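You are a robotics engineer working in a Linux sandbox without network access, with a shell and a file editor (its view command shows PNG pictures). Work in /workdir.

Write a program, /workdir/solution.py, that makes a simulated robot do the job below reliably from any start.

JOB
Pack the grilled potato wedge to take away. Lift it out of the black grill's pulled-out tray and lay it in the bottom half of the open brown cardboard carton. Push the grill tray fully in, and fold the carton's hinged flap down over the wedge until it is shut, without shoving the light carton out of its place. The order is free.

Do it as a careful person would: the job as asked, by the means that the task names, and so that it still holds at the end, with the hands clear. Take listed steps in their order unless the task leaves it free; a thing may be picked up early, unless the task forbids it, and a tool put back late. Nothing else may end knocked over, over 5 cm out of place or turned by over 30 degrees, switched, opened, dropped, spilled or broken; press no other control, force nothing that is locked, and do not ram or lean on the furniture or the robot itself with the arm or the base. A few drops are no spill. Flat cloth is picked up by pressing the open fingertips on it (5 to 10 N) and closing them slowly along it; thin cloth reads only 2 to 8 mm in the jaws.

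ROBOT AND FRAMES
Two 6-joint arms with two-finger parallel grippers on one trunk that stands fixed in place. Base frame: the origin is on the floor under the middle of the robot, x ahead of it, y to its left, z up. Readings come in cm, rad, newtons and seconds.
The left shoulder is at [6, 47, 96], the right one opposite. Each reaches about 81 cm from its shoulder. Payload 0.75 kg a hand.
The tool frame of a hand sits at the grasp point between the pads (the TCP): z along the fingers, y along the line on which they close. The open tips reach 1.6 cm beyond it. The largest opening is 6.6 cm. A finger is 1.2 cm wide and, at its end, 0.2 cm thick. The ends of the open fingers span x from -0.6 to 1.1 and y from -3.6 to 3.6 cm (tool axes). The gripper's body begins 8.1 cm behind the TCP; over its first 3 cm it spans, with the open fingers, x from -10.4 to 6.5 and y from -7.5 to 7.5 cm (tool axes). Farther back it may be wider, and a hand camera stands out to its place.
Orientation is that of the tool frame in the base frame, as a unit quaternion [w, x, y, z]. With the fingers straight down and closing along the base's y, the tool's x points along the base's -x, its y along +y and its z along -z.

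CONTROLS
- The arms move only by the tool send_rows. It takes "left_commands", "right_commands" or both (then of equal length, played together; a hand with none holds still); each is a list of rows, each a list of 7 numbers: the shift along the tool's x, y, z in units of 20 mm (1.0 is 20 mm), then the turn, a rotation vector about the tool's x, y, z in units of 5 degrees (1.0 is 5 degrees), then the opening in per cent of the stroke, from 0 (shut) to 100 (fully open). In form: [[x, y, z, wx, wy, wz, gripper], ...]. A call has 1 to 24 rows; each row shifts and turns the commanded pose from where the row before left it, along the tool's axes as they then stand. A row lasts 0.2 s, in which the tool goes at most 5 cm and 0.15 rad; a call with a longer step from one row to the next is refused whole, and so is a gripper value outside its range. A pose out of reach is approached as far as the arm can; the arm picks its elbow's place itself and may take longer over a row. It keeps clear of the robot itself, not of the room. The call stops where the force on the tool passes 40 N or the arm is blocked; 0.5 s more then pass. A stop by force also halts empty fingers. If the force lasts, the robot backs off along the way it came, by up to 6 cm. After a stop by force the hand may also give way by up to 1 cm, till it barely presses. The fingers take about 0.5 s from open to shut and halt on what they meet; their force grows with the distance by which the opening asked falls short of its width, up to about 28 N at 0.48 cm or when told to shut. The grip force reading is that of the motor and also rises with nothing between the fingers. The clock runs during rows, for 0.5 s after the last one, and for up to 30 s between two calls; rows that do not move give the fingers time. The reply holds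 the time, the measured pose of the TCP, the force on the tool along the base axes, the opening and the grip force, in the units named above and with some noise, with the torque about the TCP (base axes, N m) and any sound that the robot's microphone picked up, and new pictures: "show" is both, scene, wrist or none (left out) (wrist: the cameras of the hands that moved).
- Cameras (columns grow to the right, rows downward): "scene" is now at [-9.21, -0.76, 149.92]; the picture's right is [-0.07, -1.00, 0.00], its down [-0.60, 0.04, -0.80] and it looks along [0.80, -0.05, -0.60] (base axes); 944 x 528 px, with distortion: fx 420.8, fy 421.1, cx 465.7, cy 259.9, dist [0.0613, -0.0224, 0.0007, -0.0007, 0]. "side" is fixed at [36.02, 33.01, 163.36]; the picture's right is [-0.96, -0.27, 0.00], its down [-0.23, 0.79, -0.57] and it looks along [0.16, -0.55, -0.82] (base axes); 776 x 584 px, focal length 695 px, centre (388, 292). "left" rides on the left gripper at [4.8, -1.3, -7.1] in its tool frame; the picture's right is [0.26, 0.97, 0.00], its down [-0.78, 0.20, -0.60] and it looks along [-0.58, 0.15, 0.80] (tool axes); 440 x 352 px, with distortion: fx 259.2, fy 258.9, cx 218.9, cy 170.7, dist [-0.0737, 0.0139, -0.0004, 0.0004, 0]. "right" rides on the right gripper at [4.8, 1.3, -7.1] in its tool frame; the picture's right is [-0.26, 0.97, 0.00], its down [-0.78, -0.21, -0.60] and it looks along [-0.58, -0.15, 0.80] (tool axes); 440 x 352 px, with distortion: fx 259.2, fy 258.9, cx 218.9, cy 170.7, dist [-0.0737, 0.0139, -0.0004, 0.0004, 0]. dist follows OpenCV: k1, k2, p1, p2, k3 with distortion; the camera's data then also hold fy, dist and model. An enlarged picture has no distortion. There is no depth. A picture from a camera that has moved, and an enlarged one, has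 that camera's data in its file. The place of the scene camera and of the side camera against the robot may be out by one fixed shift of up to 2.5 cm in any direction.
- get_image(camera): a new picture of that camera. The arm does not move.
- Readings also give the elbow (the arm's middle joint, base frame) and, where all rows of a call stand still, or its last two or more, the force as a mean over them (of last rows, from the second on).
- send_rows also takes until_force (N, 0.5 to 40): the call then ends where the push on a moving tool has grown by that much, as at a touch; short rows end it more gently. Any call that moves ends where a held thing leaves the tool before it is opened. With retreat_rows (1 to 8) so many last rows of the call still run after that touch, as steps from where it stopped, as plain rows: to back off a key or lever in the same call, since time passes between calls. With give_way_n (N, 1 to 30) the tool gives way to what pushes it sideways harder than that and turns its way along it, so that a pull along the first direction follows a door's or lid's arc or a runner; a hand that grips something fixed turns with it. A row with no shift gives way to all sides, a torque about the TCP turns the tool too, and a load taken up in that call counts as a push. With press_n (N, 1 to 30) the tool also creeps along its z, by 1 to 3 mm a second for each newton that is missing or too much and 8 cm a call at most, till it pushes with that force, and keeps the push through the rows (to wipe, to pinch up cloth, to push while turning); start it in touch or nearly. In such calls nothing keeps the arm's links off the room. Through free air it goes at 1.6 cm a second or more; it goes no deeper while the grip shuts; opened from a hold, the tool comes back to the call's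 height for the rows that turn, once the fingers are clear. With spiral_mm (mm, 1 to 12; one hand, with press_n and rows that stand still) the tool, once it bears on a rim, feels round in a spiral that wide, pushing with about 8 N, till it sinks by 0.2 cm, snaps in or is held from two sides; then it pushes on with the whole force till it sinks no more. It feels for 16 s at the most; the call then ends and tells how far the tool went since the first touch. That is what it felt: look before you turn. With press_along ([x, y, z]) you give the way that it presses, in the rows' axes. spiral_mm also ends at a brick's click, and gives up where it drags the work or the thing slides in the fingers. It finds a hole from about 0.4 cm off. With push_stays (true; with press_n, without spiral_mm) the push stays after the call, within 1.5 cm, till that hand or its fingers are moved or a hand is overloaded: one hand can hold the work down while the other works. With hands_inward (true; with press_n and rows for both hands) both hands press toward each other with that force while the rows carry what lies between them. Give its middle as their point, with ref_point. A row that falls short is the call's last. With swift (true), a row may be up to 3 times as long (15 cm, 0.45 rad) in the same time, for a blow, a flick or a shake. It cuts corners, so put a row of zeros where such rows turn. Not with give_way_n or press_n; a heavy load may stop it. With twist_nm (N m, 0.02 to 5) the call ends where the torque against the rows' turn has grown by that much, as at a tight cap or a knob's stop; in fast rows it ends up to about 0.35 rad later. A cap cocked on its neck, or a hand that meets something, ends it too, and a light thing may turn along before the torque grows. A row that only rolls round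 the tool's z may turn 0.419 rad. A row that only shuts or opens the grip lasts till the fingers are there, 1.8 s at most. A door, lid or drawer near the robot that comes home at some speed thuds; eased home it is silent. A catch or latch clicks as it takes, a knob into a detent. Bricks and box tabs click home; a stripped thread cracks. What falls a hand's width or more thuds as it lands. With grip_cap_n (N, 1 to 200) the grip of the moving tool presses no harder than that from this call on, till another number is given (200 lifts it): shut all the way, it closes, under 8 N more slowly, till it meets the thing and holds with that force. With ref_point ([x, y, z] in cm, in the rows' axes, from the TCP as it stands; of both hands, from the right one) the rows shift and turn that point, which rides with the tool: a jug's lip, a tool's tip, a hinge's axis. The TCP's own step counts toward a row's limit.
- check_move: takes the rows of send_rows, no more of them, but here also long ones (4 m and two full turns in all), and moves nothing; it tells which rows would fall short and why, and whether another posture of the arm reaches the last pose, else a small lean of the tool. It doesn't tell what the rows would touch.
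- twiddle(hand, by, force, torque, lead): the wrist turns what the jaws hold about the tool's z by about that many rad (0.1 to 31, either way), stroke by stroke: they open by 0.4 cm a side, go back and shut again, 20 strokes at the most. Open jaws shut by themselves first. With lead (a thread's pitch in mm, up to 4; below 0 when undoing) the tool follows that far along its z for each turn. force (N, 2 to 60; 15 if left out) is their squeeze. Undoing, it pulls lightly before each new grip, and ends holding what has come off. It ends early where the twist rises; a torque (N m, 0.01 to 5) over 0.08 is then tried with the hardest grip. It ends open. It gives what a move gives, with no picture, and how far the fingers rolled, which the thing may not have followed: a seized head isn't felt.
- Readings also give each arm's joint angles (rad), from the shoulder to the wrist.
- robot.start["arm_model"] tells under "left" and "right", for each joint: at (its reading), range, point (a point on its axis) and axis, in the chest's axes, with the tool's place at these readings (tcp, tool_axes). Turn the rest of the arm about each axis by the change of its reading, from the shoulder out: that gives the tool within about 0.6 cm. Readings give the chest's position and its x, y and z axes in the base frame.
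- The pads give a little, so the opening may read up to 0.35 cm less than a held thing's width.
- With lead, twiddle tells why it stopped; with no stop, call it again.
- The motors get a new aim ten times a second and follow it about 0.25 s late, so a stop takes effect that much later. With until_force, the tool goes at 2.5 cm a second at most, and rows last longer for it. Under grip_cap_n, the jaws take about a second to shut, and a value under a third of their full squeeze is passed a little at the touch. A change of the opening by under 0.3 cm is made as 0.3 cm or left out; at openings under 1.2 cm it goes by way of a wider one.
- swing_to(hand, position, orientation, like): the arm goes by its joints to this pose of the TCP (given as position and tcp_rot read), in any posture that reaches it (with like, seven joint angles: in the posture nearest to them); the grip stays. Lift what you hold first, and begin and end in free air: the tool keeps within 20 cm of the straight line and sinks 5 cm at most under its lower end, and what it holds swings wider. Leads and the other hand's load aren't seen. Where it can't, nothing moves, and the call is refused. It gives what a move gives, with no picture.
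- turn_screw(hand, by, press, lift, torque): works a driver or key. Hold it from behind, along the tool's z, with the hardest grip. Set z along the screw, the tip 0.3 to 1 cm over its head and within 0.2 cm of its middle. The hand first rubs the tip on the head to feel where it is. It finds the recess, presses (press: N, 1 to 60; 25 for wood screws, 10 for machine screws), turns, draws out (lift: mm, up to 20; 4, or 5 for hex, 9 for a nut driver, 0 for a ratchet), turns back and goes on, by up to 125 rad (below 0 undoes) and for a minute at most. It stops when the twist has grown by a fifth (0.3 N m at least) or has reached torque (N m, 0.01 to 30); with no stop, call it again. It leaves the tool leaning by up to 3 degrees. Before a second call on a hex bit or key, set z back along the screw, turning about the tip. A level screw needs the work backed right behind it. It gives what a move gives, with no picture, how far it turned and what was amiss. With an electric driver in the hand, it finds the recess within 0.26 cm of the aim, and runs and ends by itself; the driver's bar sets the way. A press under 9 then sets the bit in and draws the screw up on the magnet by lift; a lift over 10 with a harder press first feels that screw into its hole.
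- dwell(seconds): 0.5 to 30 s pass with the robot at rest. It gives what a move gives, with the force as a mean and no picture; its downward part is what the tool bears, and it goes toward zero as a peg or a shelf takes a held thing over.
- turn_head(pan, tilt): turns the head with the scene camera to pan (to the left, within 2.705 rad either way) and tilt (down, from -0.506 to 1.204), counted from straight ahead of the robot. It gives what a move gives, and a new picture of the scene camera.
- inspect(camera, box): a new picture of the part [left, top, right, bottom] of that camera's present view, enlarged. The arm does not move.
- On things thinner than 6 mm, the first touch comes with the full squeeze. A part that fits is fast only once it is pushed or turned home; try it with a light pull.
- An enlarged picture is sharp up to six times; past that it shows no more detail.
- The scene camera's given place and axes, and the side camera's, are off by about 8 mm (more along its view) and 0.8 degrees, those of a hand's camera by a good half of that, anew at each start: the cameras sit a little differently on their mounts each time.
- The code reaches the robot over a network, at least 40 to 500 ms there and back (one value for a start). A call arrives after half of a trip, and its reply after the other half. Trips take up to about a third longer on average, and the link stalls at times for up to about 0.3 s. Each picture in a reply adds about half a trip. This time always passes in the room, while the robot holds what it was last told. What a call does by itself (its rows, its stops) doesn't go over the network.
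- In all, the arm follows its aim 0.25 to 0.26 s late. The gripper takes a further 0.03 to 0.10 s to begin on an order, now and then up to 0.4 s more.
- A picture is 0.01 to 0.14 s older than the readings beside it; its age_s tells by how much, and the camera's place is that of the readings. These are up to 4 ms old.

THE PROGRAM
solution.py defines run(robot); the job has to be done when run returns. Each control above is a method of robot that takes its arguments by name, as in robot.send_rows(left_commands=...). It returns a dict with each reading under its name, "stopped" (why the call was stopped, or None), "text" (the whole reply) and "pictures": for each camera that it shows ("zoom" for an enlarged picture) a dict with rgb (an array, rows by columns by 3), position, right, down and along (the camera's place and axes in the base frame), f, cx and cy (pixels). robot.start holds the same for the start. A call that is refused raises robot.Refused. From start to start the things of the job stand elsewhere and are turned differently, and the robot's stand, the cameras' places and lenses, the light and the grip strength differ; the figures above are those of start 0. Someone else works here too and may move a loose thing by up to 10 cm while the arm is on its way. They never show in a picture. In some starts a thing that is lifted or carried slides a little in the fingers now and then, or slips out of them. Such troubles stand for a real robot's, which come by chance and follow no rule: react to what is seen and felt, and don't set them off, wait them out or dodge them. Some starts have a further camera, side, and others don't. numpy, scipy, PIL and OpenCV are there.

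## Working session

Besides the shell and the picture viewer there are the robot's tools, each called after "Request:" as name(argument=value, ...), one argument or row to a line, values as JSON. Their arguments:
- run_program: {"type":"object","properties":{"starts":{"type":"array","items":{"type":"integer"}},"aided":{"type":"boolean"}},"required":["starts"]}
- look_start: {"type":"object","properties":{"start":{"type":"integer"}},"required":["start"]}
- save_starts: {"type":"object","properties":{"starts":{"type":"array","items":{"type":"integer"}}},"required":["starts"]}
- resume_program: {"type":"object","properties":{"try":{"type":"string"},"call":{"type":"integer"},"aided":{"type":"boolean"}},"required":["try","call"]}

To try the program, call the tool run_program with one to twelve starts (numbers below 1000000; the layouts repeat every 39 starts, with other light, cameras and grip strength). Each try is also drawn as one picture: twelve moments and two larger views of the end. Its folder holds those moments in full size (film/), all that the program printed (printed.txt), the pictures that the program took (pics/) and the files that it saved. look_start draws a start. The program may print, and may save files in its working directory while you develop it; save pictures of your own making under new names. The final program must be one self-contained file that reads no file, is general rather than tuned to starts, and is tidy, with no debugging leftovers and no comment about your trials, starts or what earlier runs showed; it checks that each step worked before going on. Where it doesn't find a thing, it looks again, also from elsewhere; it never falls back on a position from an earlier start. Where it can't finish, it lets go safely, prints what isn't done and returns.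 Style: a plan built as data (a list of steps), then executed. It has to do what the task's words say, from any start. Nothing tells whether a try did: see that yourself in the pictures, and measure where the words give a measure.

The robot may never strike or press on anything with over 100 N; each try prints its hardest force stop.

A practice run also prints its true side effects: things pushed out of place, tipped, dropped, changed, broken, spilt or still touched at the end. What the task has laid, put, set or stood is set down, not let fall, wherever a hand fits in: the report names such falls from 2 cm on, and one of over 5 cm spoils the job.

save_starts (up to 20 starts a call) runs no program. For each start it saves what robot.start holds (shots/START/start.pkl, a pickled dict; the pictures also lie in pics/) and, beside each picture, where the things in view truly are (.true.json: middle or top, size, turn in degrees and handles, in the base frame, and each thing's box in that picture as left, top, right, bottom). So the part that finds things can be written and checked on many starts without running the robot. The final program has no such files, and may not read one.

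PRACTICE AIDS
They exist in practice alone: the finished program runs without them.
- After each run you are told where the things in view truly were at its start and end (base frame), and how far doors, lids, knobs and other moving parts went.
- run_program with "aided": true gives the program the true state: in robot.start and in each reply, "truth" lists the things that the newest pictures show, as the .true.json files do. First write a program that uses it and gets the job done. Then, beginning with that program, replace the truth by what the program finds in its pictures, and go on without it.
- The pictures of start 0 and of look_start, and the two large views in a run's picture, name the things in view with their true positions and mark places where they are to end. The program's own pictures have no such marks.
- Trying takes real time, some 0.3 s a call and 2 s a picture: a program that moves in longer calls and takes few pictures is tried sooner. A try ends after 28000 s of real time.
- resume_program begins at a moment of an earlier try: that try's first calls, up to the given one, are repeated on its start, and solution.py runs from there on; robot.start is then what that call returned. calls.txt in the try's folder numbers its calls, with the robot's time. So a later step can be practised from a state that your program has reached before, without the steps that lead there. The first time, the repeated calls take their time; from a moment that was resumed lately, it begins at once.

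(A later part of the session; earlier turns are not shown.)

```bash
cd /workdir; cat src/a_base.py src/c_arm.py
```

```text
"""Pack a potato wedge: lay it in the carton, push the grill tray in, fold the flap shut.

Lengths are in cm and angles in rad. The world is the base frame as the scene camera sees it; each
arm learns how its own readings differ from that. A hand pose is six numbers: the place of the TCP,
the yaw of the tool's -x, and the lean of the fingers (a horizontal vector as long as the angle).
"""
import itertools
from dataclasses import dataclass, replace
from typing import Callable

import cv2
import numpy as np
from scipy.ndimage import map_coordinates
from scipy.optimize import least_squares
from scipy.spatial.transform import Rotation

X, Y, Z = np.eye(3)
FINGERS_DOWN = np.diag([-1.0, 1.0, -1.0])


class Setback(Exception):
    """A step did not go as planned; the message says what was seen or felt."""


# ---------------------------------------------------------------------------------------- geometry

def turn(vector):
    """Rotation matrices from rotation vectors."""
    vector = np.asarray(vector, float)
    return Rotation.from_rotvec(vector.reshape(-1, 3)).as_matrix().reshape(vector.shape + (3,))


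def about(axis, angle):
    return turn(np.asarray(angle, float)[..., None] * axis)


def wrap(angle):
    return (angle + np.pi) % (2 * np.pi) - np.pi


def heading(yaw):
    return np.stack([np.cos(yaw), np.sin(yaw), np.zeros_like(yaw)], -1)


def bearing(vector):
    return np.arctan2(vector[..., 1], vector[..., 0])


def length(vector):
    return np.linalg.norm(vector, axis=-1)


def choices(*options):
    """Every combination of the options, as one array for each of them."""
    return np.array(list(itertools.product(*options)), float).T


def frames(poses):
    """The tool's axes, as columns, for hand poses."""
    lean = np.stack([poses[..., 5], -poses[..., 4], np.zeros_like(poses[..., 4])], -1)
    return turn(lean) @ about(Z, poses[..., 3]) @ FINGERS_DOWN


def pose_of(place, frame):
    fingers = frame[:, 2]
    across = max(length(fingers[:2]), 1e-9)
    lean = fingers[:2] / across * np.arctan2(across, -fingers[2])
    upright = turn([lean[1], -lean[0], 0]).T @ frame
    return np.r_[place, bearing(-upright[:, 0]), lean]


def poses_at(place, yaw, pitch, roll, point):
    """Poses that put a point of the tool at a place; pitch leans along the yaw, roll across it."""
    lean = pitch[:, None] * heading(yaw) + roll[:, None] * heading(yaw + np.pi / 2)
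    poses = np.c_[np.broadcast_to(place, lean.shape), yaw, lean[:, :2]]
    poses[:, :3] -= frames(poses) @ point
    return poses


def shifted(poses, by):
    by = np.asarray(by, float)
    return poses + np.concatenate([by, np.zeros_like(by)], -1)


def between(start, end, step, swing=0.1):
    """Poses from just after start up to end, at most step and swing apart."""
    gap = end - start
    count = int(max(length(gap[:3]) / step, length(gap[3:]) / swing)) + 1
    return start + np.arange(1, count + 1)[:, None] / count * gap


@dataclass(frozen=True)
class Box:
    """Something to keep the hand away from. Fingers may touch a box that is ground."""
    centre: np.ndarray
    axes: np.ndarray
    half: np.ndarray
    margin: float
    ground: bool = False

    @classmethod
    def spanning(cls, origin, axes, low, high, margin, ground=False):
        low, high = np.array(low, float), np.array(high, float)
        return cls(origin + axes @ (low + high) / 2, axes, np.abs(high - low) / 2, margin, ground)

    def distance(self, points):
        excess = np.abs((points - self.centre) @ self.axes) - self.half
        return length(np.maximum(excess, 0)) + np.minimum(excess.max(-1), 0)


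# -------------------------------------------------------------------------------------- the things

@dataclass(frozen=True)
class Carton:
    """A clamshell of two tapered halves. Yaw points from the hinge to the front wall."""
    base: np.ndarray
    yaw: float
    flap: float

    FLOOR, RIM, HEIGHT, CORNER = 5.5, 6.5, 3.6, 0.7
    HINGE, FLAP_MIDDLE, FLAP_TOP, FLAP_DEPTH = 6.62, 6.7, 5.65, 3.45
    TAB_HALF, TAB_START, TAB_END = 1.85, 12.9, 14.4
    THICKNESS = 0.25

    @property
    def axes(self):
        return about(Z, self.yaw)

    @property
    def hinge(self):
        return self.base + self.axes @ [-self.HINGE, 0, self.HEIGHT]

    @property
    def flap_axes(self):
        """Columns: away from the hinge, along the hinge, out of the flap's top."""
        return self.axes @ about(Y, -self.flap)

    @property
    def middle(self):
        return (self.base + self.hinge + self.flap_axes @ [self.FLAP_MIDDLE, 0, self.FLAP_DEPTH]) / 2

    @classmethod
    def rounded_square(cls, half, height):
        arc = heading(np.linspace(0, np.pi / 2, 4)) * cls.CORNER + [half - cls.CORNER, half - cls.CORNER, height]
        return np.concatenate([arc * [a, b, 1] for a in (1, -1) for b in (1, -1)])

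    def hulls(self):
        """Corner points of the bottom half, the flap and its tab."""
        bottom = np.r_[self.rounded_square(self.FLOOR, 0), self.rounded_square(self.RIM, self.HEIGHT)]
        flap = np.r_[self.rounded_square(self.RIM, 0), self.rounded_square(self.FLAP_TOP, self.FLAP_DEPTH)]
        tab = choices((self.TAB_START, self.TAB_END), (-self.TAB_HALF, self.TAB_HALF), (0.1, 0.25)).T
        hinge, flap_axes = self.hinge, self.flap_axes
        return [self.base + bottom @ self.axes.T,
                hinge + (flap + self.FLAP_MIDDLE * X) @ flap_axes.T,
                hinge + tab @ flap_axes.T]

    @classmethod
    def walls(cls, origin, axes, lower, upper, height, margin):
        slant = np.arctan2(upper - lower, height)
        half = np.array([0.1, max(lower, upper) - 0.3, np.hypot(upper - lower, height) / 2])
        sides = [axes @ about(Z, quarter * np.pi / 2) for quarter in range(4)]
        return [Box(origin + side @ [(lower + upper) / 2, 0, height / 2], side @ about(Y, slant), half, margin)
                for side in sides]

    def bottom_boxes(self, margin=1.8):
        return self.walls(self.base, self.axes, self.FLOOR, self.RIM, self.HEIGHT, margin)

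    def flap_boxes(self, margin=2.2):
        """The flap's top, its tab and its four walls."""
        axes, top = self.flap_axes, self.FLAP_TOP
        centre = self.hinge + axes[:, 0] * self.FLAP_MIDDLE
        return [Box.spanning(centre, axes, (-top, -top, self.FLAP_DEPTH - 0.2), (top, top, self.FLAP_DEPTH), margin),
                Box.spanning(self.hinge, axes, (self.TAB_START, -self.TAB_HALF, 0),
                             (self.TAB_END, self.TAB_HALF, 0.3), margin),
                *self.walls(centre, axes, self.RIM, top, self.FLAP_DEPTH, margin)]

    def boxes(self):
        return self.bottom_boxes() + self.flap_boxes()

    def adjusted(self, change):
        return Carton(self.base + change[:3], self.yaw + change[3], self.flap + change[4])

    def differs(self, other):
        """How far, roughly, any part lies from the same part of the other."""
        return max(length(a - b).max() for a, b in zip(self.hulls(), other.hulls()))


@dataclass(frozen=True)
class Grill:
    """Front is the foot of the middle of its front face, yaw points inward, out is the tray's travel."""
    front: np.ndarray
    yaw: float
    out: float = 0.0

    HALF_WIDTH, DEPTH, HEIGHT, SLOT = 19.8, 24.7, 9.2, 6.2
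    RUNNER = (0.1, 17.55, 5.0)
    TRAY_HALF, TRAY_FLOOR, TRAY_RIM, TRAY_WALL, TRAY_LIP = 18.0, 2.0, 3.4, 1.7, 2.8

    @property
    def axes(self):
        return about(Z, self.yaw)

    def local(self, point):
        return (point - self.front) @ self.axes

    def at(self, inward, left, up):
        return self.front + self.axes @ [inward, left, up]

    def box(self, low, high, margin, ground=False):
        return Box.spanning(self.front, self.axes, low, high, margin, ground)

    def body_boxes(self):
        """The housing round its slot, and the row of appliances on its left."""
        wide, half = self.HALF_WIDTH, self.TRAY_HALF
        return [self.box((0, -wide, self.SLOT), (self.DEPTH, wide, self.HEIGHT), 1.8),
                self.box((0, half, 0), (self.DEPTH, wide, self.HEIGHT), 1.5),
                self.box((0, -half, 0), (self.DEPTH, -wide, self.HEIGHT), 1.5),
                self.box((1, wide, 0), (self.DEPTH, wide + 21, self.HEIGHT), 1.5),
                self.box((10, wide + 20, 0), (self.DEPTH + 6, wide + 48, 24), 2.0)]

    def tray_boxes(self):
        half, wall, rim = self.TRAY_HALF, -self.out - self.TRAY_WALL, self.TRAY_RIM
        return [self.box((wall, -half, 0), (5, half, self.TRAY_FLOOR), 1.5, ground=True),
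                self.box((wall, half - 0.4, 0), (0, half + 0.2, rim), 0.8),
                self.box((wall, 0.4 - half, 0), (0, -half - 0.2, rim), 0.8),
                self.box((-self.out - self.TRAY_LIP, -half, 0), (wall + 0.4, half, rim), 0.8)]

    def in_tray(self, point):
        inward, left, _ = self.local(point)
        return -self.out - self.TRAY_WALL < inward < 4 and abs(left) < self.TRAY_HALF


@dataclass(frozen=True)
class Wedge:
    """Foot is the point on its support under its middle; seen is how much of its length showed."""
    foot: np.ndarray
    yaw: float
    seen: float

    LENGTH, HALF_WIDTH, HALF_HEIGHT = 6.8, 0.85, 0.6


# ---------------------------------------------------------------------------------------- the arms

UPPER_ARM, FOREARM, HAND = 30.59, 30.0, 19.97
SHOULDER = np.array([6.0, 47.0, 0.0])
STROKE = 6.6
TIP = np.array([0.3, 0.0, 1.6])
EASY_REACH, FULL_REACH = 56.5, 59.3

# Spheres that fill a finger (x, y beyond the pad, z, radius) and the rest of the hand.
FINGER = np.array([[0.0, 0.15, 1.3, 0.3], [0.6, 0.15, 1.3, 0.3], [-0.2, 0.45, 0.4, 0.5], [0.7, 0.45, 0.4, 0.5],
                   [-0.4, 0.7, -0.6, 0.7], [0.8, 0.7, -0.6, 0.7], [-0.6, 0.95, -1.8, 0.95], [0.9, 0.95, -1.8, 0.95],
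                   [-1.0, 1.2, -3.2, 1.2], [1.1, 1.2, -3.2, 1.2], [-1.5, 1.4, -4.7, 1.5], [1.5, 1.4, -4.7, 1.5],
                   [0.0, 1.2, -6.4, 1.9]])
BODY = np.array([[x, y, -8.5, 1.8] for x in (-1.3, 1.3) for y in (-6.1, -3.1, 0, 3.1, 6.1)]
                + [[3.2, 0, -10, 2], [-5.5, 0, -11.2, 2.4], [-9.2, -0.8, -11.2, 2.9], [-9.2, 0.8, -11.2, 2.9],
                   [-1.4, 0, -11.8, 3], [0, 0, -14.5, 3.2], [0, 0, -17.3, 3.4], [0, 0, -20, 3.9]])
HAND_CAMERA = np.array([5.1, -1.3, -8.2, 1.7])


def joint_angles(wrist, frame):
    """Waist, shoulder, elbow, forearm roll, wrist pitch and wrist spin; wrist counts from the shoulder."""
    span = np.clip(length(wrist), 5, UPPER_ARM + FOREARM - 0.01)
    waist = bearing(wrist)
    shoulder = (np.arccos(wrist[..., 2] / length(wrist))
                - np.arccos((UPPER_ARM ** 2 + span ** 2 - FOREARM ** 2) / (2 * UPPER_ARM * span)))
    elbow = np.arccos((span ** 2 - UPPER_ARM ** 2 - FOREARM ** 2) / (2 * UPPER_ARM * FOREARM))
    hand = about(Y, -shoulder - elbow) @ about(Z, -waist) @ frame
    return np.stack([waist, shoulder, elbow, np.arctan2(hand[..., 1, 2], hand[..., 0, 2]),
                     np.arccos(np.clip(hand[..., 2, 2], -1, 1)), np.arctan2(hand[..., 2, 1], -hand[..., 2, 0])], -1)


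def linkage(angles):
    """Elbow, wrist and TCP, counted from the shoulder, and the tool's axes."""
    upper = about(Z, angles[..., 0]) @ about(Y, angles[..., 1])
    fore = upper @ about(Y, angles[..., 2])
    frame = fore @ about(Z, angles[..., 3]) @ about(Y, angles[..., 4]) @ about(Z, angles[..., 5])
    elbow = UPPER_ARM * upper[..., 2]
    wrist = elbow + FOREARM * fore[..., 2]
    return elbow, wrist, wrist + HAND * frame[..., 2], frame


def friction_lead(angles, way):
    """How far each joint's aim must run ahead, given the way that it last moved."""
    lead = way * np.array([0.003, 0.007, 0.009, 0.003, 0.004, 0.003])
    if way[1] < 0:
        lead[1] = -0.0008 * max(length(linkage(angles)[1][:2]) - 11, 5)
    return lead


class Arm:
    """One arm, moved in world poses. Offset, twist and mount are what it has learnt of its own errors."""

    def __init__(self, robot, side):
        self.robot, self.side = robot, side
        self.sign = 1 if side == "left" else -1
        self.anchor = np.array(robot.start["chest position"], float) + SHOULDER * [1, self.sign, 1]
        self.offset, self.twist, self.mount = np.zeros(3), np.eye(3), np.zeros(3)
        self.aligned = False
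        self.note(robot.start)
        self.opening = STROKE
        self.grip_cap = 200
        self.reset_aim()

    def note(self, reply):
        w, x, y, z = reply[f"{self.side}_tcp_rot"]
        self.read_place = np.array(reply[f"{self.side}_position"], float)
        self.read_frame = Rotation.from_quat([x, y, z, w]).as_matrix()
        self.read_angles = joint_angles(self.read_place - HAND * self.read_frame[:, 2] - self.anchor, self.read_frame)
        self.width = reply[f"{self.side}_width"]

    def reset_aim(self):
        self.aim = (self.read_place, self.read_frame)
        self.goal, self.way, self.trim = self.read_angles, np.zeros(6), np.zeros(6)

    @property
    def shoulder(self):
        return self.anchor + self.offset

    @property
    def place(self):
        return self.read_place + self.offset

    @property
    def frame(self):
        return self.twist @ self.read_frame

    @property
    def tip(self):
        return self.place + self.frame @ TIP

    @property
    def pose(self):
        return self.unwound(pose_of(self.place, self.frame))

    @property
    def holding(self):
        return self.opening == 0 and 0.5 < self.width < 2.8

    def wrists(self, poses):
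        return poses[..., :3] - HAND * frames(poses)[..., 2] @ self.twist - self.shoulder

    def angles(self, poses):
        return joint_angles(self.wrists(poses), self.twist.T @ frames(poses))

    def unwound(self, poses):
        """The same poses, with the yaw that the wrist reaches without passing its end stop."""
        poses = np.array(poses, float)
        centre = bearing(self.wrists(poses))
        poses[..., 3] = centre + wrap(poses[..., 3] - centre)
        return poses

    def drawn_in(self, poses, limit=EASY_REACH + 1):
        """The poses, moved level toward the shoulder where the wrist would lie beyond the limit."""
        wrist = self.wrists(poses)
        out = length(wrist[..., :2])
        excess = np.maximum(out - np.sqrt(np.maximum(limit ** 2 - wrist[..., 2] ** 2, 1)), 0)
        return shifted(poses, -excess[..., None] * heading(bearing(wrist)))

    def strain(self, poses):
        """A cost for postures near the arm's limits; infinite beyond them."""
        span = length(self.wrists(poses))
        _, _, _, roll, pitch, spin = np.moveaxis(np.abs(self.angles(poses)), -1, 0)
        nearness = np.stack([(span - EASY_REACH) / (FULL_REACH - EASY_REACH), (20 - span) / 6, (roll - 1.3) / 0.9,
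                             (pitch - 1.95) / 0.18, (0.5 - pitch) / 0.3, (spin - 2.6) / 0.3], -1)
        return np.where(nearness.max(-1) > 1, np.inf, 2 * (np.maximum(nearness, 0) ** 2).sum(-1))

    def spheres(self, poses, opening):
        """Centres and radii of the spheres that fill the fingers, the hand and the forearm at each pose."""
        fingers = np.r_[FINGER + [0, opening / 2, 0, 0], (FINGER + [0, opening / 2, 0, 0]) * [1, -1, 1, 1]]
        hand = np.r_[fingers, BODY, [HAND_CAMERA * [1, self.sign, 1, 1]]]
        centres = poses[:, None, :3] + hand[:, :3] @ np.swapaxes(frames(poses), 1, 2)
        elbow, wrist, _, _ = linkage(self.angles(poses))
        forearm = self.shoulder + wrist[:, None] + np.linspace(0.13, 0.65, 5)[:, None] * (elbow - wrist)[:, None]
        return np.concatenate([centres, forearm], 1), np.r_[hand[:, 3], [3.6] * 5]

    def crowding(self, poses, opening, boxes, load=(), wider=1.0):
        """For each pose: 0 where every box has its margin, 1 where something touches, more where it cuts in."""
        centres, radii = self.spheres(poses, opening)
        low = np.arange(len(radii)) < 2 * len(FINGER)
        low &= radii < 1
        if len(load):
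            carried = poses[:, None, :3] + load @ np.swapaxes(frames(poses), 1, 2)
            centres = np.concatenate([centres, carried], 1)
            radii, low = np.r_[radii, [Wedge.HALF_HEIGHT] * len(load)], np.r_[low, [True] * len(load)]
        worst = np.zeros(len(poses))
        for box in boxes:
            gaps = box.distance(centres) - radii
            gaps = gaps[:, ~low] if box.ground else gaps
            worst = np.maximum(worst, 1 - gaps.min(1) / (box.margin * wider))
        return worst

    def shadows(self, margin):
        """Convex shapes round the whole arm as it stands, for telling what it hides in a picture."""
        centres, radii = self.spheres(self.pose[None], self.width)
        elbow, wrist, _, _ = linkage(self.read_angles)
        ball = choices(*[(-1, 0, 1)] * 3).T
        ball = ball[length(ball) > 0]
        ball /= length(ball)[:, None]
        links = [self.shoulder + np.r_[a + ball * (4.5 + margin), b + ball * (4.5 + margin)]
                 for a, b in ((0 * elbow, elbow), (elbow, wrist))]
        return [centre + ball * (radius + margin) for centre, radius in zip(centres[0], radii)] + links

    def send(self, rows, show="none"):
        reply = self.robot.send_rows(**{f"{self.side}_commands": rows}, show=show, grip_cap_n=self.grip_cap)
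        self.note(reply)
        if reply["stopped"]:
            self.reset_aim()
            raise Setback(f"the {self.side} arm was stopped: {reply['stopped']}")
        return reply

    def rest(self, count, show="none"):
        return self.send([[0.0] * 6 + [100 * self.opening / STROKE]] * count, show)

    def rows_to(self, angles):
        """The rows that take the aim to these joint angles, allowing for friction."""
        moving = np.abs(angles - self.goal) > 3e-4
        self.way = np.where(moving, np.sign(angles - self.goal), self.way)
        self.goal = angles
        _, _, place, frame = linkage(angles + friction_lead(angles, self.way) + self.trim)
        return self.rows_for(place + self.anchor, frame)

    def rows_for(self, place, frame):
        shift, swing = place - self.aim[0], Rotation.from_matrix(self.aim[1].T @ frame).as_rotvec()
        count = int(max(length(shift) / 4.5, length(swing) / 0.14)) + 1
        rows = [[*((self.aim[1] @ turn(swing * k / count)).T @ shift / count / 2),
                 *(np.degrees(swing) / count / 5), 100 * self.opening / STROKE] for k in range(count)]
        self.aim = (place, frame)
        return np.array(rows).tolist()

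    def relax(self):
        """Takes the aim back to where the hand is, so that it touches without pressing."""
        rows = self.rows_for(self.read_place, self.read_frame)
        self.reset_aim()
        self.send(rows)

    def follow(self, poses, learn=True):
        """Moves through the poses, a row each. In free air, what is left over trims later aims."""
        if np.isinf(self.strain(poses[-1:])).any() and length(self.wrists(poses[-1])) > FULL_REACH + 0.8:
            raise Setback(f"a pose lies beyond the {self.side} arm's reach")
        self.goal = self.read_angles if learn else self.goal
        rows = [row for angles in self.angles(poses) for row in self.rows_to(angles)]
        for first in range(0, len(rows), 24):
            self.send(rows[first:first + 24])
        if learn:
            self.trim = np.clip(self.trim + 0.7 * wrap(self.goal - self.read_angles), -0.03, 0.03)

    def glide(self, pose, step=1.0, stride=2.5):
        """A straight, careful move in short calls that ends close to the pose."""
        for stop in between(self.pose, self.unwound(pose), stride, 0.3):
            self.follow(between(self.pose, stop, step))
        self.settle(pose)

    def settle(self, pose, within=0.25):
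        for _ in range(3):
            if length(self.place - pose[:3]) > within:
                self.follow(pose[None])

    def feel(self, pose, direction, free, limit, step=0.2):
        """Creeps on from a pose until something halts the hand; returns how far it got, or None.

        Within the free distance only a firm halt counts.
        """
        start, reached = (self.place - pose[:3]) @ direction, 0.0
        for ahead in np.arange(1, round(limit / step) + 3) * step:
            self.follow(shifted(pose, direction * (start + ahead))[None], learn=False)
            before, reached = reached, (self.place - pose[:3]) @ direction - start
            if reached - before < 0.4 * step and ahead - reached > (0.6 * step if start + reached > free else 0.8):
                self.relax()
                return start + reached
        return None

    def grip(self, opening, cap=200):
        self.opening, self.grip_cap = opening, cap
        self.rest(6 if cap < 8 else 2)

    def view(self):
        """A picture of the hand's camera, which is given in the tool frame."""
        picture = Picture(self.rest(1, show="wrist")["pictures"][self.side])
        picture.origin = (picture.origin - self.read_place) @ self.read_frame + self.mount
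        picture.axes = self.read_frame.T @ picture.axes
        return picture

    def look(self):
        """A picture of the hand's camera, which is placed in the world."""
        picture = self.view()
        picture.origin = self.place + self.frame @ picture.origin
        picture.axes = self.frame @ picture.axes
        picture.hide(self.shadows(0.4)[:2 * len(FINGER)])
        return picture

    def travel(self, pose, boxes, top, load=()):
        """Goes up, across and down to a pose, no higher than it takes to keep clear."""
        start, end = self.pose, self.unwound(pose)
        limit = max(EASY_REACH + 1, length(self.wrists(np.array([start, end]))).max())
        routes = []
        for height in np.r_[np.arange(min(start[2], end[2]), top, 1.5), top]:
            corners = [start] + [shifted(p, Z * max(height - p[2], 0)) for p in (start, end)] + [end]
            legs = [self.drawn_in(between(a, b, 2.0), limit) for a, b in zip(corners, corners[1:])
                    if length(a - b) > 0.01]
            path = np.concatenate(legs or [end[None]])
            crowd = self.crowding(path, max(self.opening, self.width), boxes, load, wider=1.7)
            awkward = np.isinf(self.strain(path)).sum()
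            routes.append((20 * crowd.max() ** 2 + (crowd ** 2).sum() + 0.1 * height + 0.5 * awkward, len(routes), legs))
        for leg in min(routes)[2]:
            for part in np.array_split(leg, len(leg) // 12 + 1):
                self.follow(part)
        self.settle(end)
```

```bash
cd /workdir; cat src/d_plan.py src/e_job.py
```

```text
# --------------------------------------------------------------------------------- choosing poses

GRIP_FORCE = 4.0


@dataclass(frozen=True)
class Move:
    """A chosen hand pose with the way up from it; crowding is as Arm.crowding gives it."""
    pose: np.ndarray
    back: np.ndarray
    opening: float
    crowding: float
    cost: float

    def backed(self, arm, distance):
        limit = max(EASY_REACH + 1, length(arm.wrists(self.pose)))
        return arm.drawn_in(shifted(self.pose, self.back * distance), limit)


def price(arm, poses, backs, costs, opening, boxes, load=(), keep=500, distances=(3, 6, 9, 13)):
    """Adds strain and crowding, at each pose and on the way up from it, to the costs of the likeliest poses."""
    costs, crowd = costs + arm.strain(poses), np.full(len(poses), np.inf)
    live = np.flatnonzero(np.isfinite(costs))
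    if len(live):
        crowd[live] = arm.crowding(poses[live], opening, boxes, load)
        live = live[np.argsort(costs[live] + 12 * crowd[live] ** 2)[:keep]]
        limit = np.maximum(EASY_REACH + 1, length(arm.wrists(poses[live])))
        for distance in distances:
            raised = arm.drawn_in(shifted(poses[live], backs[live] * distance), limit)
            crowd[live] = np.maximum(crowd[live], arm.crowding(raised, opening, boxes, load))
            costs[live] += np.minimum(arm.strain(raised), 10) / 4
    total = np.full(len(poses), np.inf)
    total[live] = costs[live] + 12 * crowd[live] ** 2
    return total, crowd


def cheapest(poses, backs, opening, costs, crowd):
    best = costs.argmin()
    return Move(poses[best], backs[best], opening, crowd[best], costs[best])


def wedge_load(pitch, shift=0.0):
    """Points along a wedge in the tool frame, as a hand holds it that took it at this pitch."""
    along = np.array([-np.cos(pitch), 0, np.sin(pitch)])
    up = np.array([-np.sin(pitch), 0, -np.cos(pitch)])
    return TIP + Wedge.HALF_HEIGHT * up + (np.linspace(-2.8, 2.8, 5) - shift)[:, None] * along


def plan_laying(arm, carton, boxes, load, pitch, changes=(0.0,)):
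    """The best pose for setting a load down on the carton's floor."""
    yaw, change, roll, spot = choices(np.radians(np.arange(0, 360, 15)), changes, (-0.2, 0, 0.2), range(9))
    aside = np.where(spot > 0, 1.4, 0)[:, None] * heading(carton.yaw + spot * np.pi / 4)
    poses = arm.unwound(poses_at(carton.base + aside, yaw, pitch + change, roll, load.mean(0)))
    frame = frames(poses)
    lowest = np.minimum((load @ frame[:, 2, :, None])[..., 0].min(1) - Wedge.HALF_HEIGHT,
                        frame[:, 2] @ TIP - 0.4 * np.abs(frame[:, 2, 0]) - np.abs(frame[:, 2, 1]))
    poses[:, 2] = carton.base[2] + Carton.THICKNESS - lowest
    costs = 6 * np.abs(change) + 5 * np.abs(roll) + 0.4 * (spot > 0) + 0.1 * np.abs(arm.angles(poses)[:, 5])
    backs = np.tile(Z, (len(poses), 1))
    return cheapest(poses, backs, 3.0, *price(arm, poses, backs, costs, 3.0, boxes, load, keep=150))


def plan_grasp(arm, wedge, boxes, pitch_costs):
    """The best pose for closing the fingers across the wedge; pitch_costs maps each pitch to a further cost."""
    flip, skew, pitch, roll, shift = choices((0, np.pi), (-0.35, 0, 0.35), pitch_costs, (-0.3, -0.15, 0, 0.15, 0.3),
                                             (-1.4, -0.7, 0, 0.7, 1.4))
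    yaw = wedge.yaw + flip
    moves = []
    for opening, price_of_opening in ((4.8, 0), (3.4, 0.8)):
        spot = wedge.foot + shift[:, None] * heading(yaw) + (opening / 2 * np.abs(np.sin(roll)))[:, None] * Z
        poses = arm.unwound(poses_at(spot, yaw + skew, pitch, roll, TIP))
        costs = (price_of_opening + 5 * np.abs(skew) + 30 * roll ** 2 + 3 * np.abs(roll) + 2 * pitch ** 2
                 + 0.8 * shift ** 2 + 0.2 * np.abs(arm.angles(poses)[:, 5]) + [pitch_costs[p] for p in pitch])
        backs = -frames(poses)[..., 2]
        costs, crowd = price(arm, poses, backs, costs, opening, boxes, keep=200)
        best = costs.argmin()
        moves.append((cheapest(poses, backs, opening, costs, crowd), pitch[best], shift[best]))
    return min(moves, key=lambda move: move[0].cost)


def plan_view(arm, target, boxes, distance):
    """A pose from which the hand's camera sees the target clear of the fingers."""
    swing, pitch = choices(np.linspace(-1, 1, 9), np.linspace(-0.3, 0.6, 7))
    sight = np.array([4.8, -1.3 * arm.sign, -7.1]) + distance * np.array([-0.36, 0.12 * arm.sign, 0.925])
    poses = arm.unwound(poses_at(target, bearing(target - arm.shoulder) + swing, pitch, 0 * pitch, sight))
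    costs = (np.abs(swing) + 2 * np.abs(pitch) + 3 * arm.strain(poses)
             + 30 * arm.crowding(poses, STROKE, boxes, wider=2.5) ** 2)
    if np.isinf(costs.min()):
        raise Setback(f"the {arm.side} hand cannot get a view of the place")
    return poses[costs.argmin()]


# ------------------------------------------------------------------------- what the robot knows

WORKTOP_AIM = np.array([42.0, -12.0, 80.0])
HEAD_SWEEP = ((0, 0), (0.35, -0.1), (-0.35, -0.1), (0, -0.3))
BENCH_FRONT, BENCH_TOP = 17.5, -12.7


class Job:
    """The robot, and the things as they were last seen."""

    def __init__(self, robot):
        self.robot = robot
        self.arms = [Arm(robot, "right"), Arm(robot, "left")]
        self.scene = Picture(robot.start["pictures"]["scene"])
        self.carton = self.grill = self.table = None
        self.carrier, self.load, self.pitch = self.arms[0], (), 0.0

    @property
    def top(self):
        """A height for the TCP that clears everything on the worktop."""
        return self.table + 27

    def fixtures(self):
        bench = self.arms[0].shoulder * [0, 0, 1] + self.arms[0].offset * [1, 1, 0]
        return [Box.spanning(self.table * Z, np.eye(3), (0, -100, -10), (100, 100, 0), 1.5, ground=True),
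                Box.spanning(bench, np.eye(3), (-40, -62, BENCH_TOP - 5), (BENCH_FRONT, 62, BENCH_TOP), 2.0),
                *self.grill.body_boxes()]

    def obstacles(self):
        return self.fixtures() + self.grill.tray_boxes() + self.carton.boxes()

    def travel(self, arm, pose):
        """Takes one arm to a pose, with the other out of its way."""
        for other in self.arms:
            if other is not arm:
                self.park(other)
        arm.travel(pose, self.obstacles(), self.top, self.load if arm.holding else ())

    def park(self, arm):
        pose = np.r_[arm.shoulder + [29, 2 * arm.sign - 5, 20], 0, 0.9, 0]
        if length(arm.place - pose[:3]) < 3:
            return
        if self.grill is None:
            arm.follow(between(arm.pose, pose, 3))
        else:
            arm.travel(pose, self.obstacles(), self.top, self.load if arm.holding else ())

    def seen(self, data):
        picture = Picture(data)
        for arm in self.arms:
            picture.hide(arm.shadows(1.5 if arm.aligned else 4))
        return picture

    def aim_head(self, pan, tilt):
        sight = WORKTOP_AIM - self.scene.origin
        reply = self.robot.turn_head(pan=float(bearing(sight) + pan),
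                                     tilt=float(min(np.arctan2(-sight[2], length(sight[:2])) + tilt, 1.2)))
        self.scene = self.seen(reply["pictures"]["scene"])

    def look(self, centre, half_width):
        """An enlarged picture of the scene camera round a point."""
        size = np.array(self.scene.hidden.shape[::-1])
        half = size * min(half_width * self.scene.scale(centre) / size[0], 0.5)
        middle = np.clip(self.scene.project(centre), half, size - half)
        box = [int(edge) for edge in (*(middle - half), *(middle + half))]
        return self.seen(self.robot.inspect(camera="scene", box=box)["pictures"]["zoom"])

    def carton_stays(self):
        """Looks whether the carton still stands as last seen, and keeps what it sees if so."""
        picture = self.look(self.carton.middle, 30)
        fit = fit_carton(picture, self.carton, np.zeros(8), [1, 1, 0.1, 0.1, 0.2] + [1e-4] * 3, picture.origin)
        stays = fit.overlap > 0.8 and fit.carton.differs(self.carton) < 1.2
        if stays and fit.good:
            self.carton = fit.carton
        return stays

    def find_carton(self):
        """Finds the carton anew, wherever it stands and however far it is open."""
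        flaps = np.radians([0, 25, 55, 85, 110, 140])
        for sweep in HEAD_SWEEP:
            self.aim_head(*sweep)
            table = WORKTOP_AIM[2] if self.table is None else self.table
            for pixels in tan_patches(self.scene, self.scene.tan > TAN)[:3]:
                middle = self.scene.cast(pixels.mean(0), table + 5)
                if len(pixels) < 50 * self.scene.scale(middle) ** 2 or length(middle - WORKTOP_AIM) > 55:
                    continue
                fit = search_carton(self.look(middle, 30), middle - 5 * Z, flaps, 3 if self.table is None else 0.1)
                if fit.good:
                    self.carton = fit.carton
                    self.table = fit.carton.base[2] if self.table is None else self.table
                    return
            for arm in self.arms:
                self.park(arm)
        raise Setback("the carton is not to be seen")

    def update_carton(self):
        """Returns whether the carton has moved, having found it again if so."""
        moved = not self.carton_stays()
        if moved:
            self.find_carton()
        return moved

    def find_grill(self):
        for sweep in HEAD_SWEEP:
            self.aim_head(*sweep)
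            rough, _ = locate_grill(self.scene, self.table)
            picture = self.look(rough.at(0, 0, 4), 42)
            grill, quality = locate_grill(picture, self.table, rough)
            out, clearness = tray_travel(picture, grill)
            if quality > 0.45 and clearness > 0.08:
                self.grill = replace(grill, out=out)
                return
        raise Setback("the grill and its tray are not to be seen")

    def wedge_in(self, picture):
        """The loose wedge in a picture, in the tray or on the worktop, else None."""
        size = int(1.2 * picture.scale(self.carton.middle).clip(1, 40)) | 1
        carton = cv2.dilate(np.uint8(picture.cover(self.carton.hulls())), np.ones((size, size), np.uint8)) > 0
        found = []
        for pixels in tan_patches(picture, (picture.tan > 0.21) & ~carton):
            tan, yellow = (np.median(image[pixels[:, 1], pixels[:, 0]]) for image in (picture.tan, picture.yellow))
            floor = self.table + Grill.TRAY_FLOOR
            in_tray = self.grill.in_tray(picture.cast(pixels.mean(0), floor + Wedge.HALF_HEIGHT))
            wedge = measure_wedge(picture, pixels, floor if in_tray else self.table)
            if wedge and 0.25 < tan < 0.5 and (in_tray or yellow > 32 and self.grill.local(wedge.foot)[0] < 3):
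                found.append((in_tray, yellow, len(found), wedge))
        return max(found)[-1] if found else None

    def find_wedge(self):
        """Looks with the scene camera, then with a hand's camera from above."""
        places = [self.grill.at(-9, left, Grill.TRAY_FLOOR) for left in (0, 22, -10, 45)]
        for place in places[:2]:
            wedge = self.wedge_in(self.look(place, 36))
            if wedge:
                return wedge
        for place in places:
            arm = min(self.arms, key=lambda arm: length(arm.shoulder - place))
            arm.grip(STROKE)
            self.travel(arm, plan_view(arm, place, self.obstacles(), 32))
            wedge = self.wedge_in(arm.look()) or self.wedge_in(self.look(place, 36))
            if wedge:
                return wedge
        raise Setback("the wedge is not to be seen")

    def align(self, arm):
        """Learns where the hand truly is and how it is turned, from its view of the carton."""
        for distance in (33, 38, 29, 35):
            if arm.aligned:
                return
            arm.grip(STROKE)
            self.travel(arm, plan_view(arm, self.carton.middle, self.obstacles(), distance))
            if self.update_carton():
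                continue
            fit = sight_carton(arm.look(), self.carton, arm.place, 1.5 if self.arms[0].aligned else 2.5)
            error = self.carton.base - fit.carton.base
            if fit.good and length(arm.offset + error) < 6.5 and length(fit.twist) < 0.25:
                arm.offset, arm.twist, arm.aligned = arm.offset + error, turn(fit.twist) @ arm.twist, True
                for other in self.arms:
                    other.offset = other.offset if other.aligned else arm.offset
        if not arm.aligned:
            raise Setback(f"the {arm.side} hand's camera does not show the carton where the scene camera does")


# --------------------------------------------------------------------------------------- the steps

def clear_view(job):
    """Opens and parks both hands, and lets each camera find its place from the fingers."""
    for arm in job.arms:
        arm.grip(STROKE)
        job.park(arm)
        offset, quality = finger_offset(arm.view(), arm.width / 2)
        if quality > 0.5:
            arm.mount = arm.mount + offset


def survey(job):
    job.find_carton()
    job.find_grill()
    job.align(job.arms[0])


def approach_wedge(job, arm, wedge, grasp):
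    """Comes down over the wedge, looking on the way. Returns the corrected grasp, or None if the wedge is off."""
    for distance in (11, 5.5, 2.8):
        if distance > 10:
            arm.grip(STROKE)
            job.travel(arm, grasp.backed(arm, distance))
        else:
            arm.glide(grasp.backed(arm, distance))
        seen = job.wedge_in(arm.look())
        if seen is None:
            return None
        along = heading(seen.yaw)
        slack = max(Wedge.LENGTH - seen.seen - 0.3, 0) / 2
        error = seen.foot - wedge.foot
        error -= along * np.clip(error @ along, -slack, slack)
        swing = wrap(2 * (seen.yaw - wedge.yaw)) / 2
        if length(error) > 2 or abs(swing) > 0.3:
            return None
        wedge = replace(wedge, foot=wedge.foot + error)
        grasp = replace(grasp, pose=shifted(grasp.pose, error))
        if arm.opening != grasp.opening:
            arm.grip(grasp.opening)
    return grasp


def pick_up_wedge(job):
    arm = job.carrier
    if arm.holding:
        return
    job.update_carton()
    wedge = job.find_wedge()
    boxes = job.obstacles()
    pitch_costs = {pitch: min(plan_laying(arm, job.carton, boxes, wedge_load(pitch), pitch, (-0.2, 0, 0.2)).cost, 30)
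                   for pitch in np.arange(-0.6, 0.8, 0.15)}
    grasp, job.pitch, shift = plan_grasp(arm, wedge, boxes, pitch_costs)
    if grasp.crowding > 1:
        raise Setback("there is no room for the fingers round the wedge")
    grasp = approach_wedge(job, arm, wedge, grasp)
    if grasp is None:
        raise Setback("the wedge is no longer where it was seen")
    above = shifted(grasp.pose, 1.5 * Z)
    arm.glide(above)
    if arm.feel(above, -Z, 0.3, 3) is None:
        raise Setback("the fingertips did not meet what the wedge lies on")
    arm.grip(0, GRIP_FORCE)
    job.load = wedge_load(job.pitch, shift)
    arm.glide(shifted(arm.pose, 1.5 * Z))
    arm.glide(grasp.backed(arm, 5))


def wedge_held(job):
    return job.carrier.holding


def lay_wedge(job):
    arm = job.carrier
    job.update_carton()
    laying = plan_laying(arm, job.carton, job.obstacles(), job.load, job.pitch, (-0.35, -0.2, -0.1, 0, 0.1, 0.2, 0.35))
    if laying.crowding > 1:
        raise Setback("there is no room for the hand in the carton")
    job.travel(arm, laying.backed(arm, 7))
    if not job.carton_stays():
        raise Setback("the carton is no longer where it was seen")
    above = shifted(laying.pose, 1.4 * Z)
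    arm.glide(above)
    arm.feel(above, -Z, 0.3, 2.4)
    if not arm.holding:
        raise Setback("the wedge has left the fingers")
    arm.glide(shifted(arm.pose, 0.2 * Z))
    arm.grip(laying.opening)
    arm.glide(shifted(arm.pose, 2 * Z))
    arm.glide(laying.backed(arm, 7))


def push_tray(job):
    arm, grill = job.arms[0], job.grill
    boxes = job.fixtures() + job.carton.boxes()
    options = []
    for left, first, last in choices((0, -6, 6), (-0.15, 0, 0.15, 0.3), (0.3, 0.45)).T:
        tips = np.array([grill.at(-Grill.TRAY_LIP - back, left, 1.3) for back in (grill.out + 3.2, 3)])
        start, end = arm.unwound(poses_at(tips, np.full(2, grill.yaw), np.array([first, last]), np.zeros(2), TIP))
        path = np.r_[between(shifted(start, 8 * Z), start, 2), between(start, shifted(end, 2.5 * grill.axes[:, 0]), 2)]
        cost = 12 * arm.crowding(path, 0, boxes).max() ** 2 + arm.strain(path).max()
        options.append((cost + 0.05 * abs(left) + last - first, len(options), start, end))
    _, _, start, end = min(options)
    arm.grip(0, 10)
    job.travel(arm, shifted(start, 6 * Z))
    arm.glide(start)
    arm.follow(between(start, end, 0.8), learn=False)
    job.pushed = arm.feel(end, grill.axes[:, 0], 1.0, 6, step=0.2)
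    job.grill = replace(grill, out=0.0)
    arm.glide(shifted(end, 2 * Z))
```

```bash
cd /workdir; cat dev/spy.py; for s in 5 3 13; do echo == $s; cat runs/017_start$s/printed.txt | head -20; wc -l runs/017_start$s/log.txt; done; grep -n "stop\|left the" runs/017_start5/log.txt | head
```

```text
"""dev harness: wraps robot and prog functions to log to log.txt / log.pkl"""
import sys,pickle,time,traceback,functools,dataclasses
sys.path.insert(0,'/workdir/dev')
import numpy as np, prog
np.set_printoptions(precision=2,suppress=True,linewidth=220)
LOG=open('log.txt','w');TRUTH={};CALLS=[0]
def log(*a):print(*a,file=LOG,flush=True)
class Spy:
    def __init__(s,robot):
        s._r=robot;s.start=robot.start;s.Refused=robot.Refused;s.last={};s.note('start',robot.start,{})
    def note(s,name,r,kw):
        extra=[l for l in r['text'].split('\n') if not l.startswith(('left_','right_','chest','head','clock','right joints','left joints')) and l.strip()] if name=='send_rows' else []
        for t in r.get('truth',[]) or []:TRUTH['floor' if 'top' in t else t['name']]=t
        st=[]
        for n,k in(('potato wedge','centre'),('floor','top'),('floor','yaw'),('burger box lid','now'),('grill tray','now')):
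            if n in TRUTH and s.last.get((n,k))!=TRUTH[n][k]:s.last[n,k]=TRUTH[n][k];st.append(f'{n[-5:]}.{k}={TRUTH[n][k]}')
        h='left' if 'left_commands' in kw else 'right'
        if name=='send_rows':log(f'  #{CALLS[0]} {r["clock"]} {h[0]} n{len(kw[h+"_commands"])}',np.array(r[h+'_position']),'F',np.array(r[h+'_ft_force']).round(),'w',r[h+'_width'],r[h+'_grip_force'],r['stopped'] or '',extra or '',*st)
        else:log(f'  #{CALLS[0]} {name}',*st)
    def __getattr__(s,name):
        f=getattr(s._r,name)
        def g(**kw):
            r=f(**kw);CALLS[0]+=1;s.note(name,r,kw);return r
        return g
def short(v):
    if dataclasses.is_dataclass(v):return type(v).__name__+'('+', '.join(short(getattr(v,f.name)) for f in dataclasses.fields(v))+')'
    if isinstance(v,(tuple,list)):return '('+', '.join(short(x) for x in v)+')'
    if isinstance(v,(float,np.floating)):return f'{v:.2f}'
    return str(v)
def trace(owner,*names):
    for name in names:
        def mk(f,name):
            @functools.wraps(f)
            def g(*a,**k):
                t=time.process_time()
                try:r=f(*a,**k)
                except Exception as e:log('!',name,repr(e));raise
                log('>',name,short(r),f'[{time.process_time()-t:.1f}s]');return r
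            return g
        if hasattr(owner,name):setattr(owner,name,mk(getattr(owner,name),name))
trace(prog,'finger_offset','search_carton','sight_carton','locate_grill','tray_travel','plan_grasp','plan_view','approach_wedge','plan_folding','plan_sweep')
trace(prog.Job,'carton_stays','wedge_in','wedge_on_floor');trace(prog.Arm,'feel')
== 5
b 2.1 pinch 1.43 over [37.2, -20.7, 85.4] t13 1.43 open [37.2, -20.7, 83.3] t20 r0.91 deep 1.65 [36.9, -20.7, 83.3] t24 LOST
a 2.1 pinch 1.39 over [37.2, -20.9, 85.2] t14 1.39 r1.31 deep 1.63 [37.6, -20.6, 83.4] t11 depth 0.42 LOST
b 2.6 pinch 1.41 over [37.2, -21.5, 85.1] t14 1.41 open [37.6, -21.2, 82.7] t0 r0.73 deep 1.34 [37.4, -21.1, 82.8] t0 depth 1.10 held [1.32]
245 runs/017_start5/log.txt
== 3
b 2.1 pinch 1.39 over [32.7, -19.8, 85.3] t11 1.37 open [32.7, -19.8, 83.5] t13 r1.00 deep 1.63 [32.6, -19.8, 83.5] t13 LOST
noroom
82 runs/017_start3/log.txt
== 13
b 2.1 pinch 1.41 LOST
a 2.1 pinch 1.38 LOST
b 2.6 pinch 1.39 over [32.3, -23.9, 85.1] t15 1.38 open [32.3, -24.0, 83.6] t15 r0.79 deep 1.63 [32.2, -24.1, 83.6] t15 depth 0.31 held [1.63]
200 runs/017_start13/log.txt
82:  #64 75.2 r n3 [ 36.95 -27.31  86.05] F [ 2. -1. -0.] w 0.09 0.0 stopped in row 2 (right hand): the held thing left the tool; the commanded pose is now the measured one ['stopped in row 2 (right hand): the held thing left the tool; the commanded pose is now the measured one'] wedge.centre=[37.2, -25.1, 82.7]  tray.now=16.86
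140:  #115 126.2 r n1 [ 35.4 -28.6  86.1] F [-2. -1. -2.] w 0.0 3.1 stopped in row 1 (right hand): the held thing left the tool; the commanded pose is now the measured one ['stopped in row 1 (right hand): the held thing left the tool; the commanded pose is now the measured one'] wedge.centre=[37.1, -27.7, 82.7]  tray.now=16.42
```

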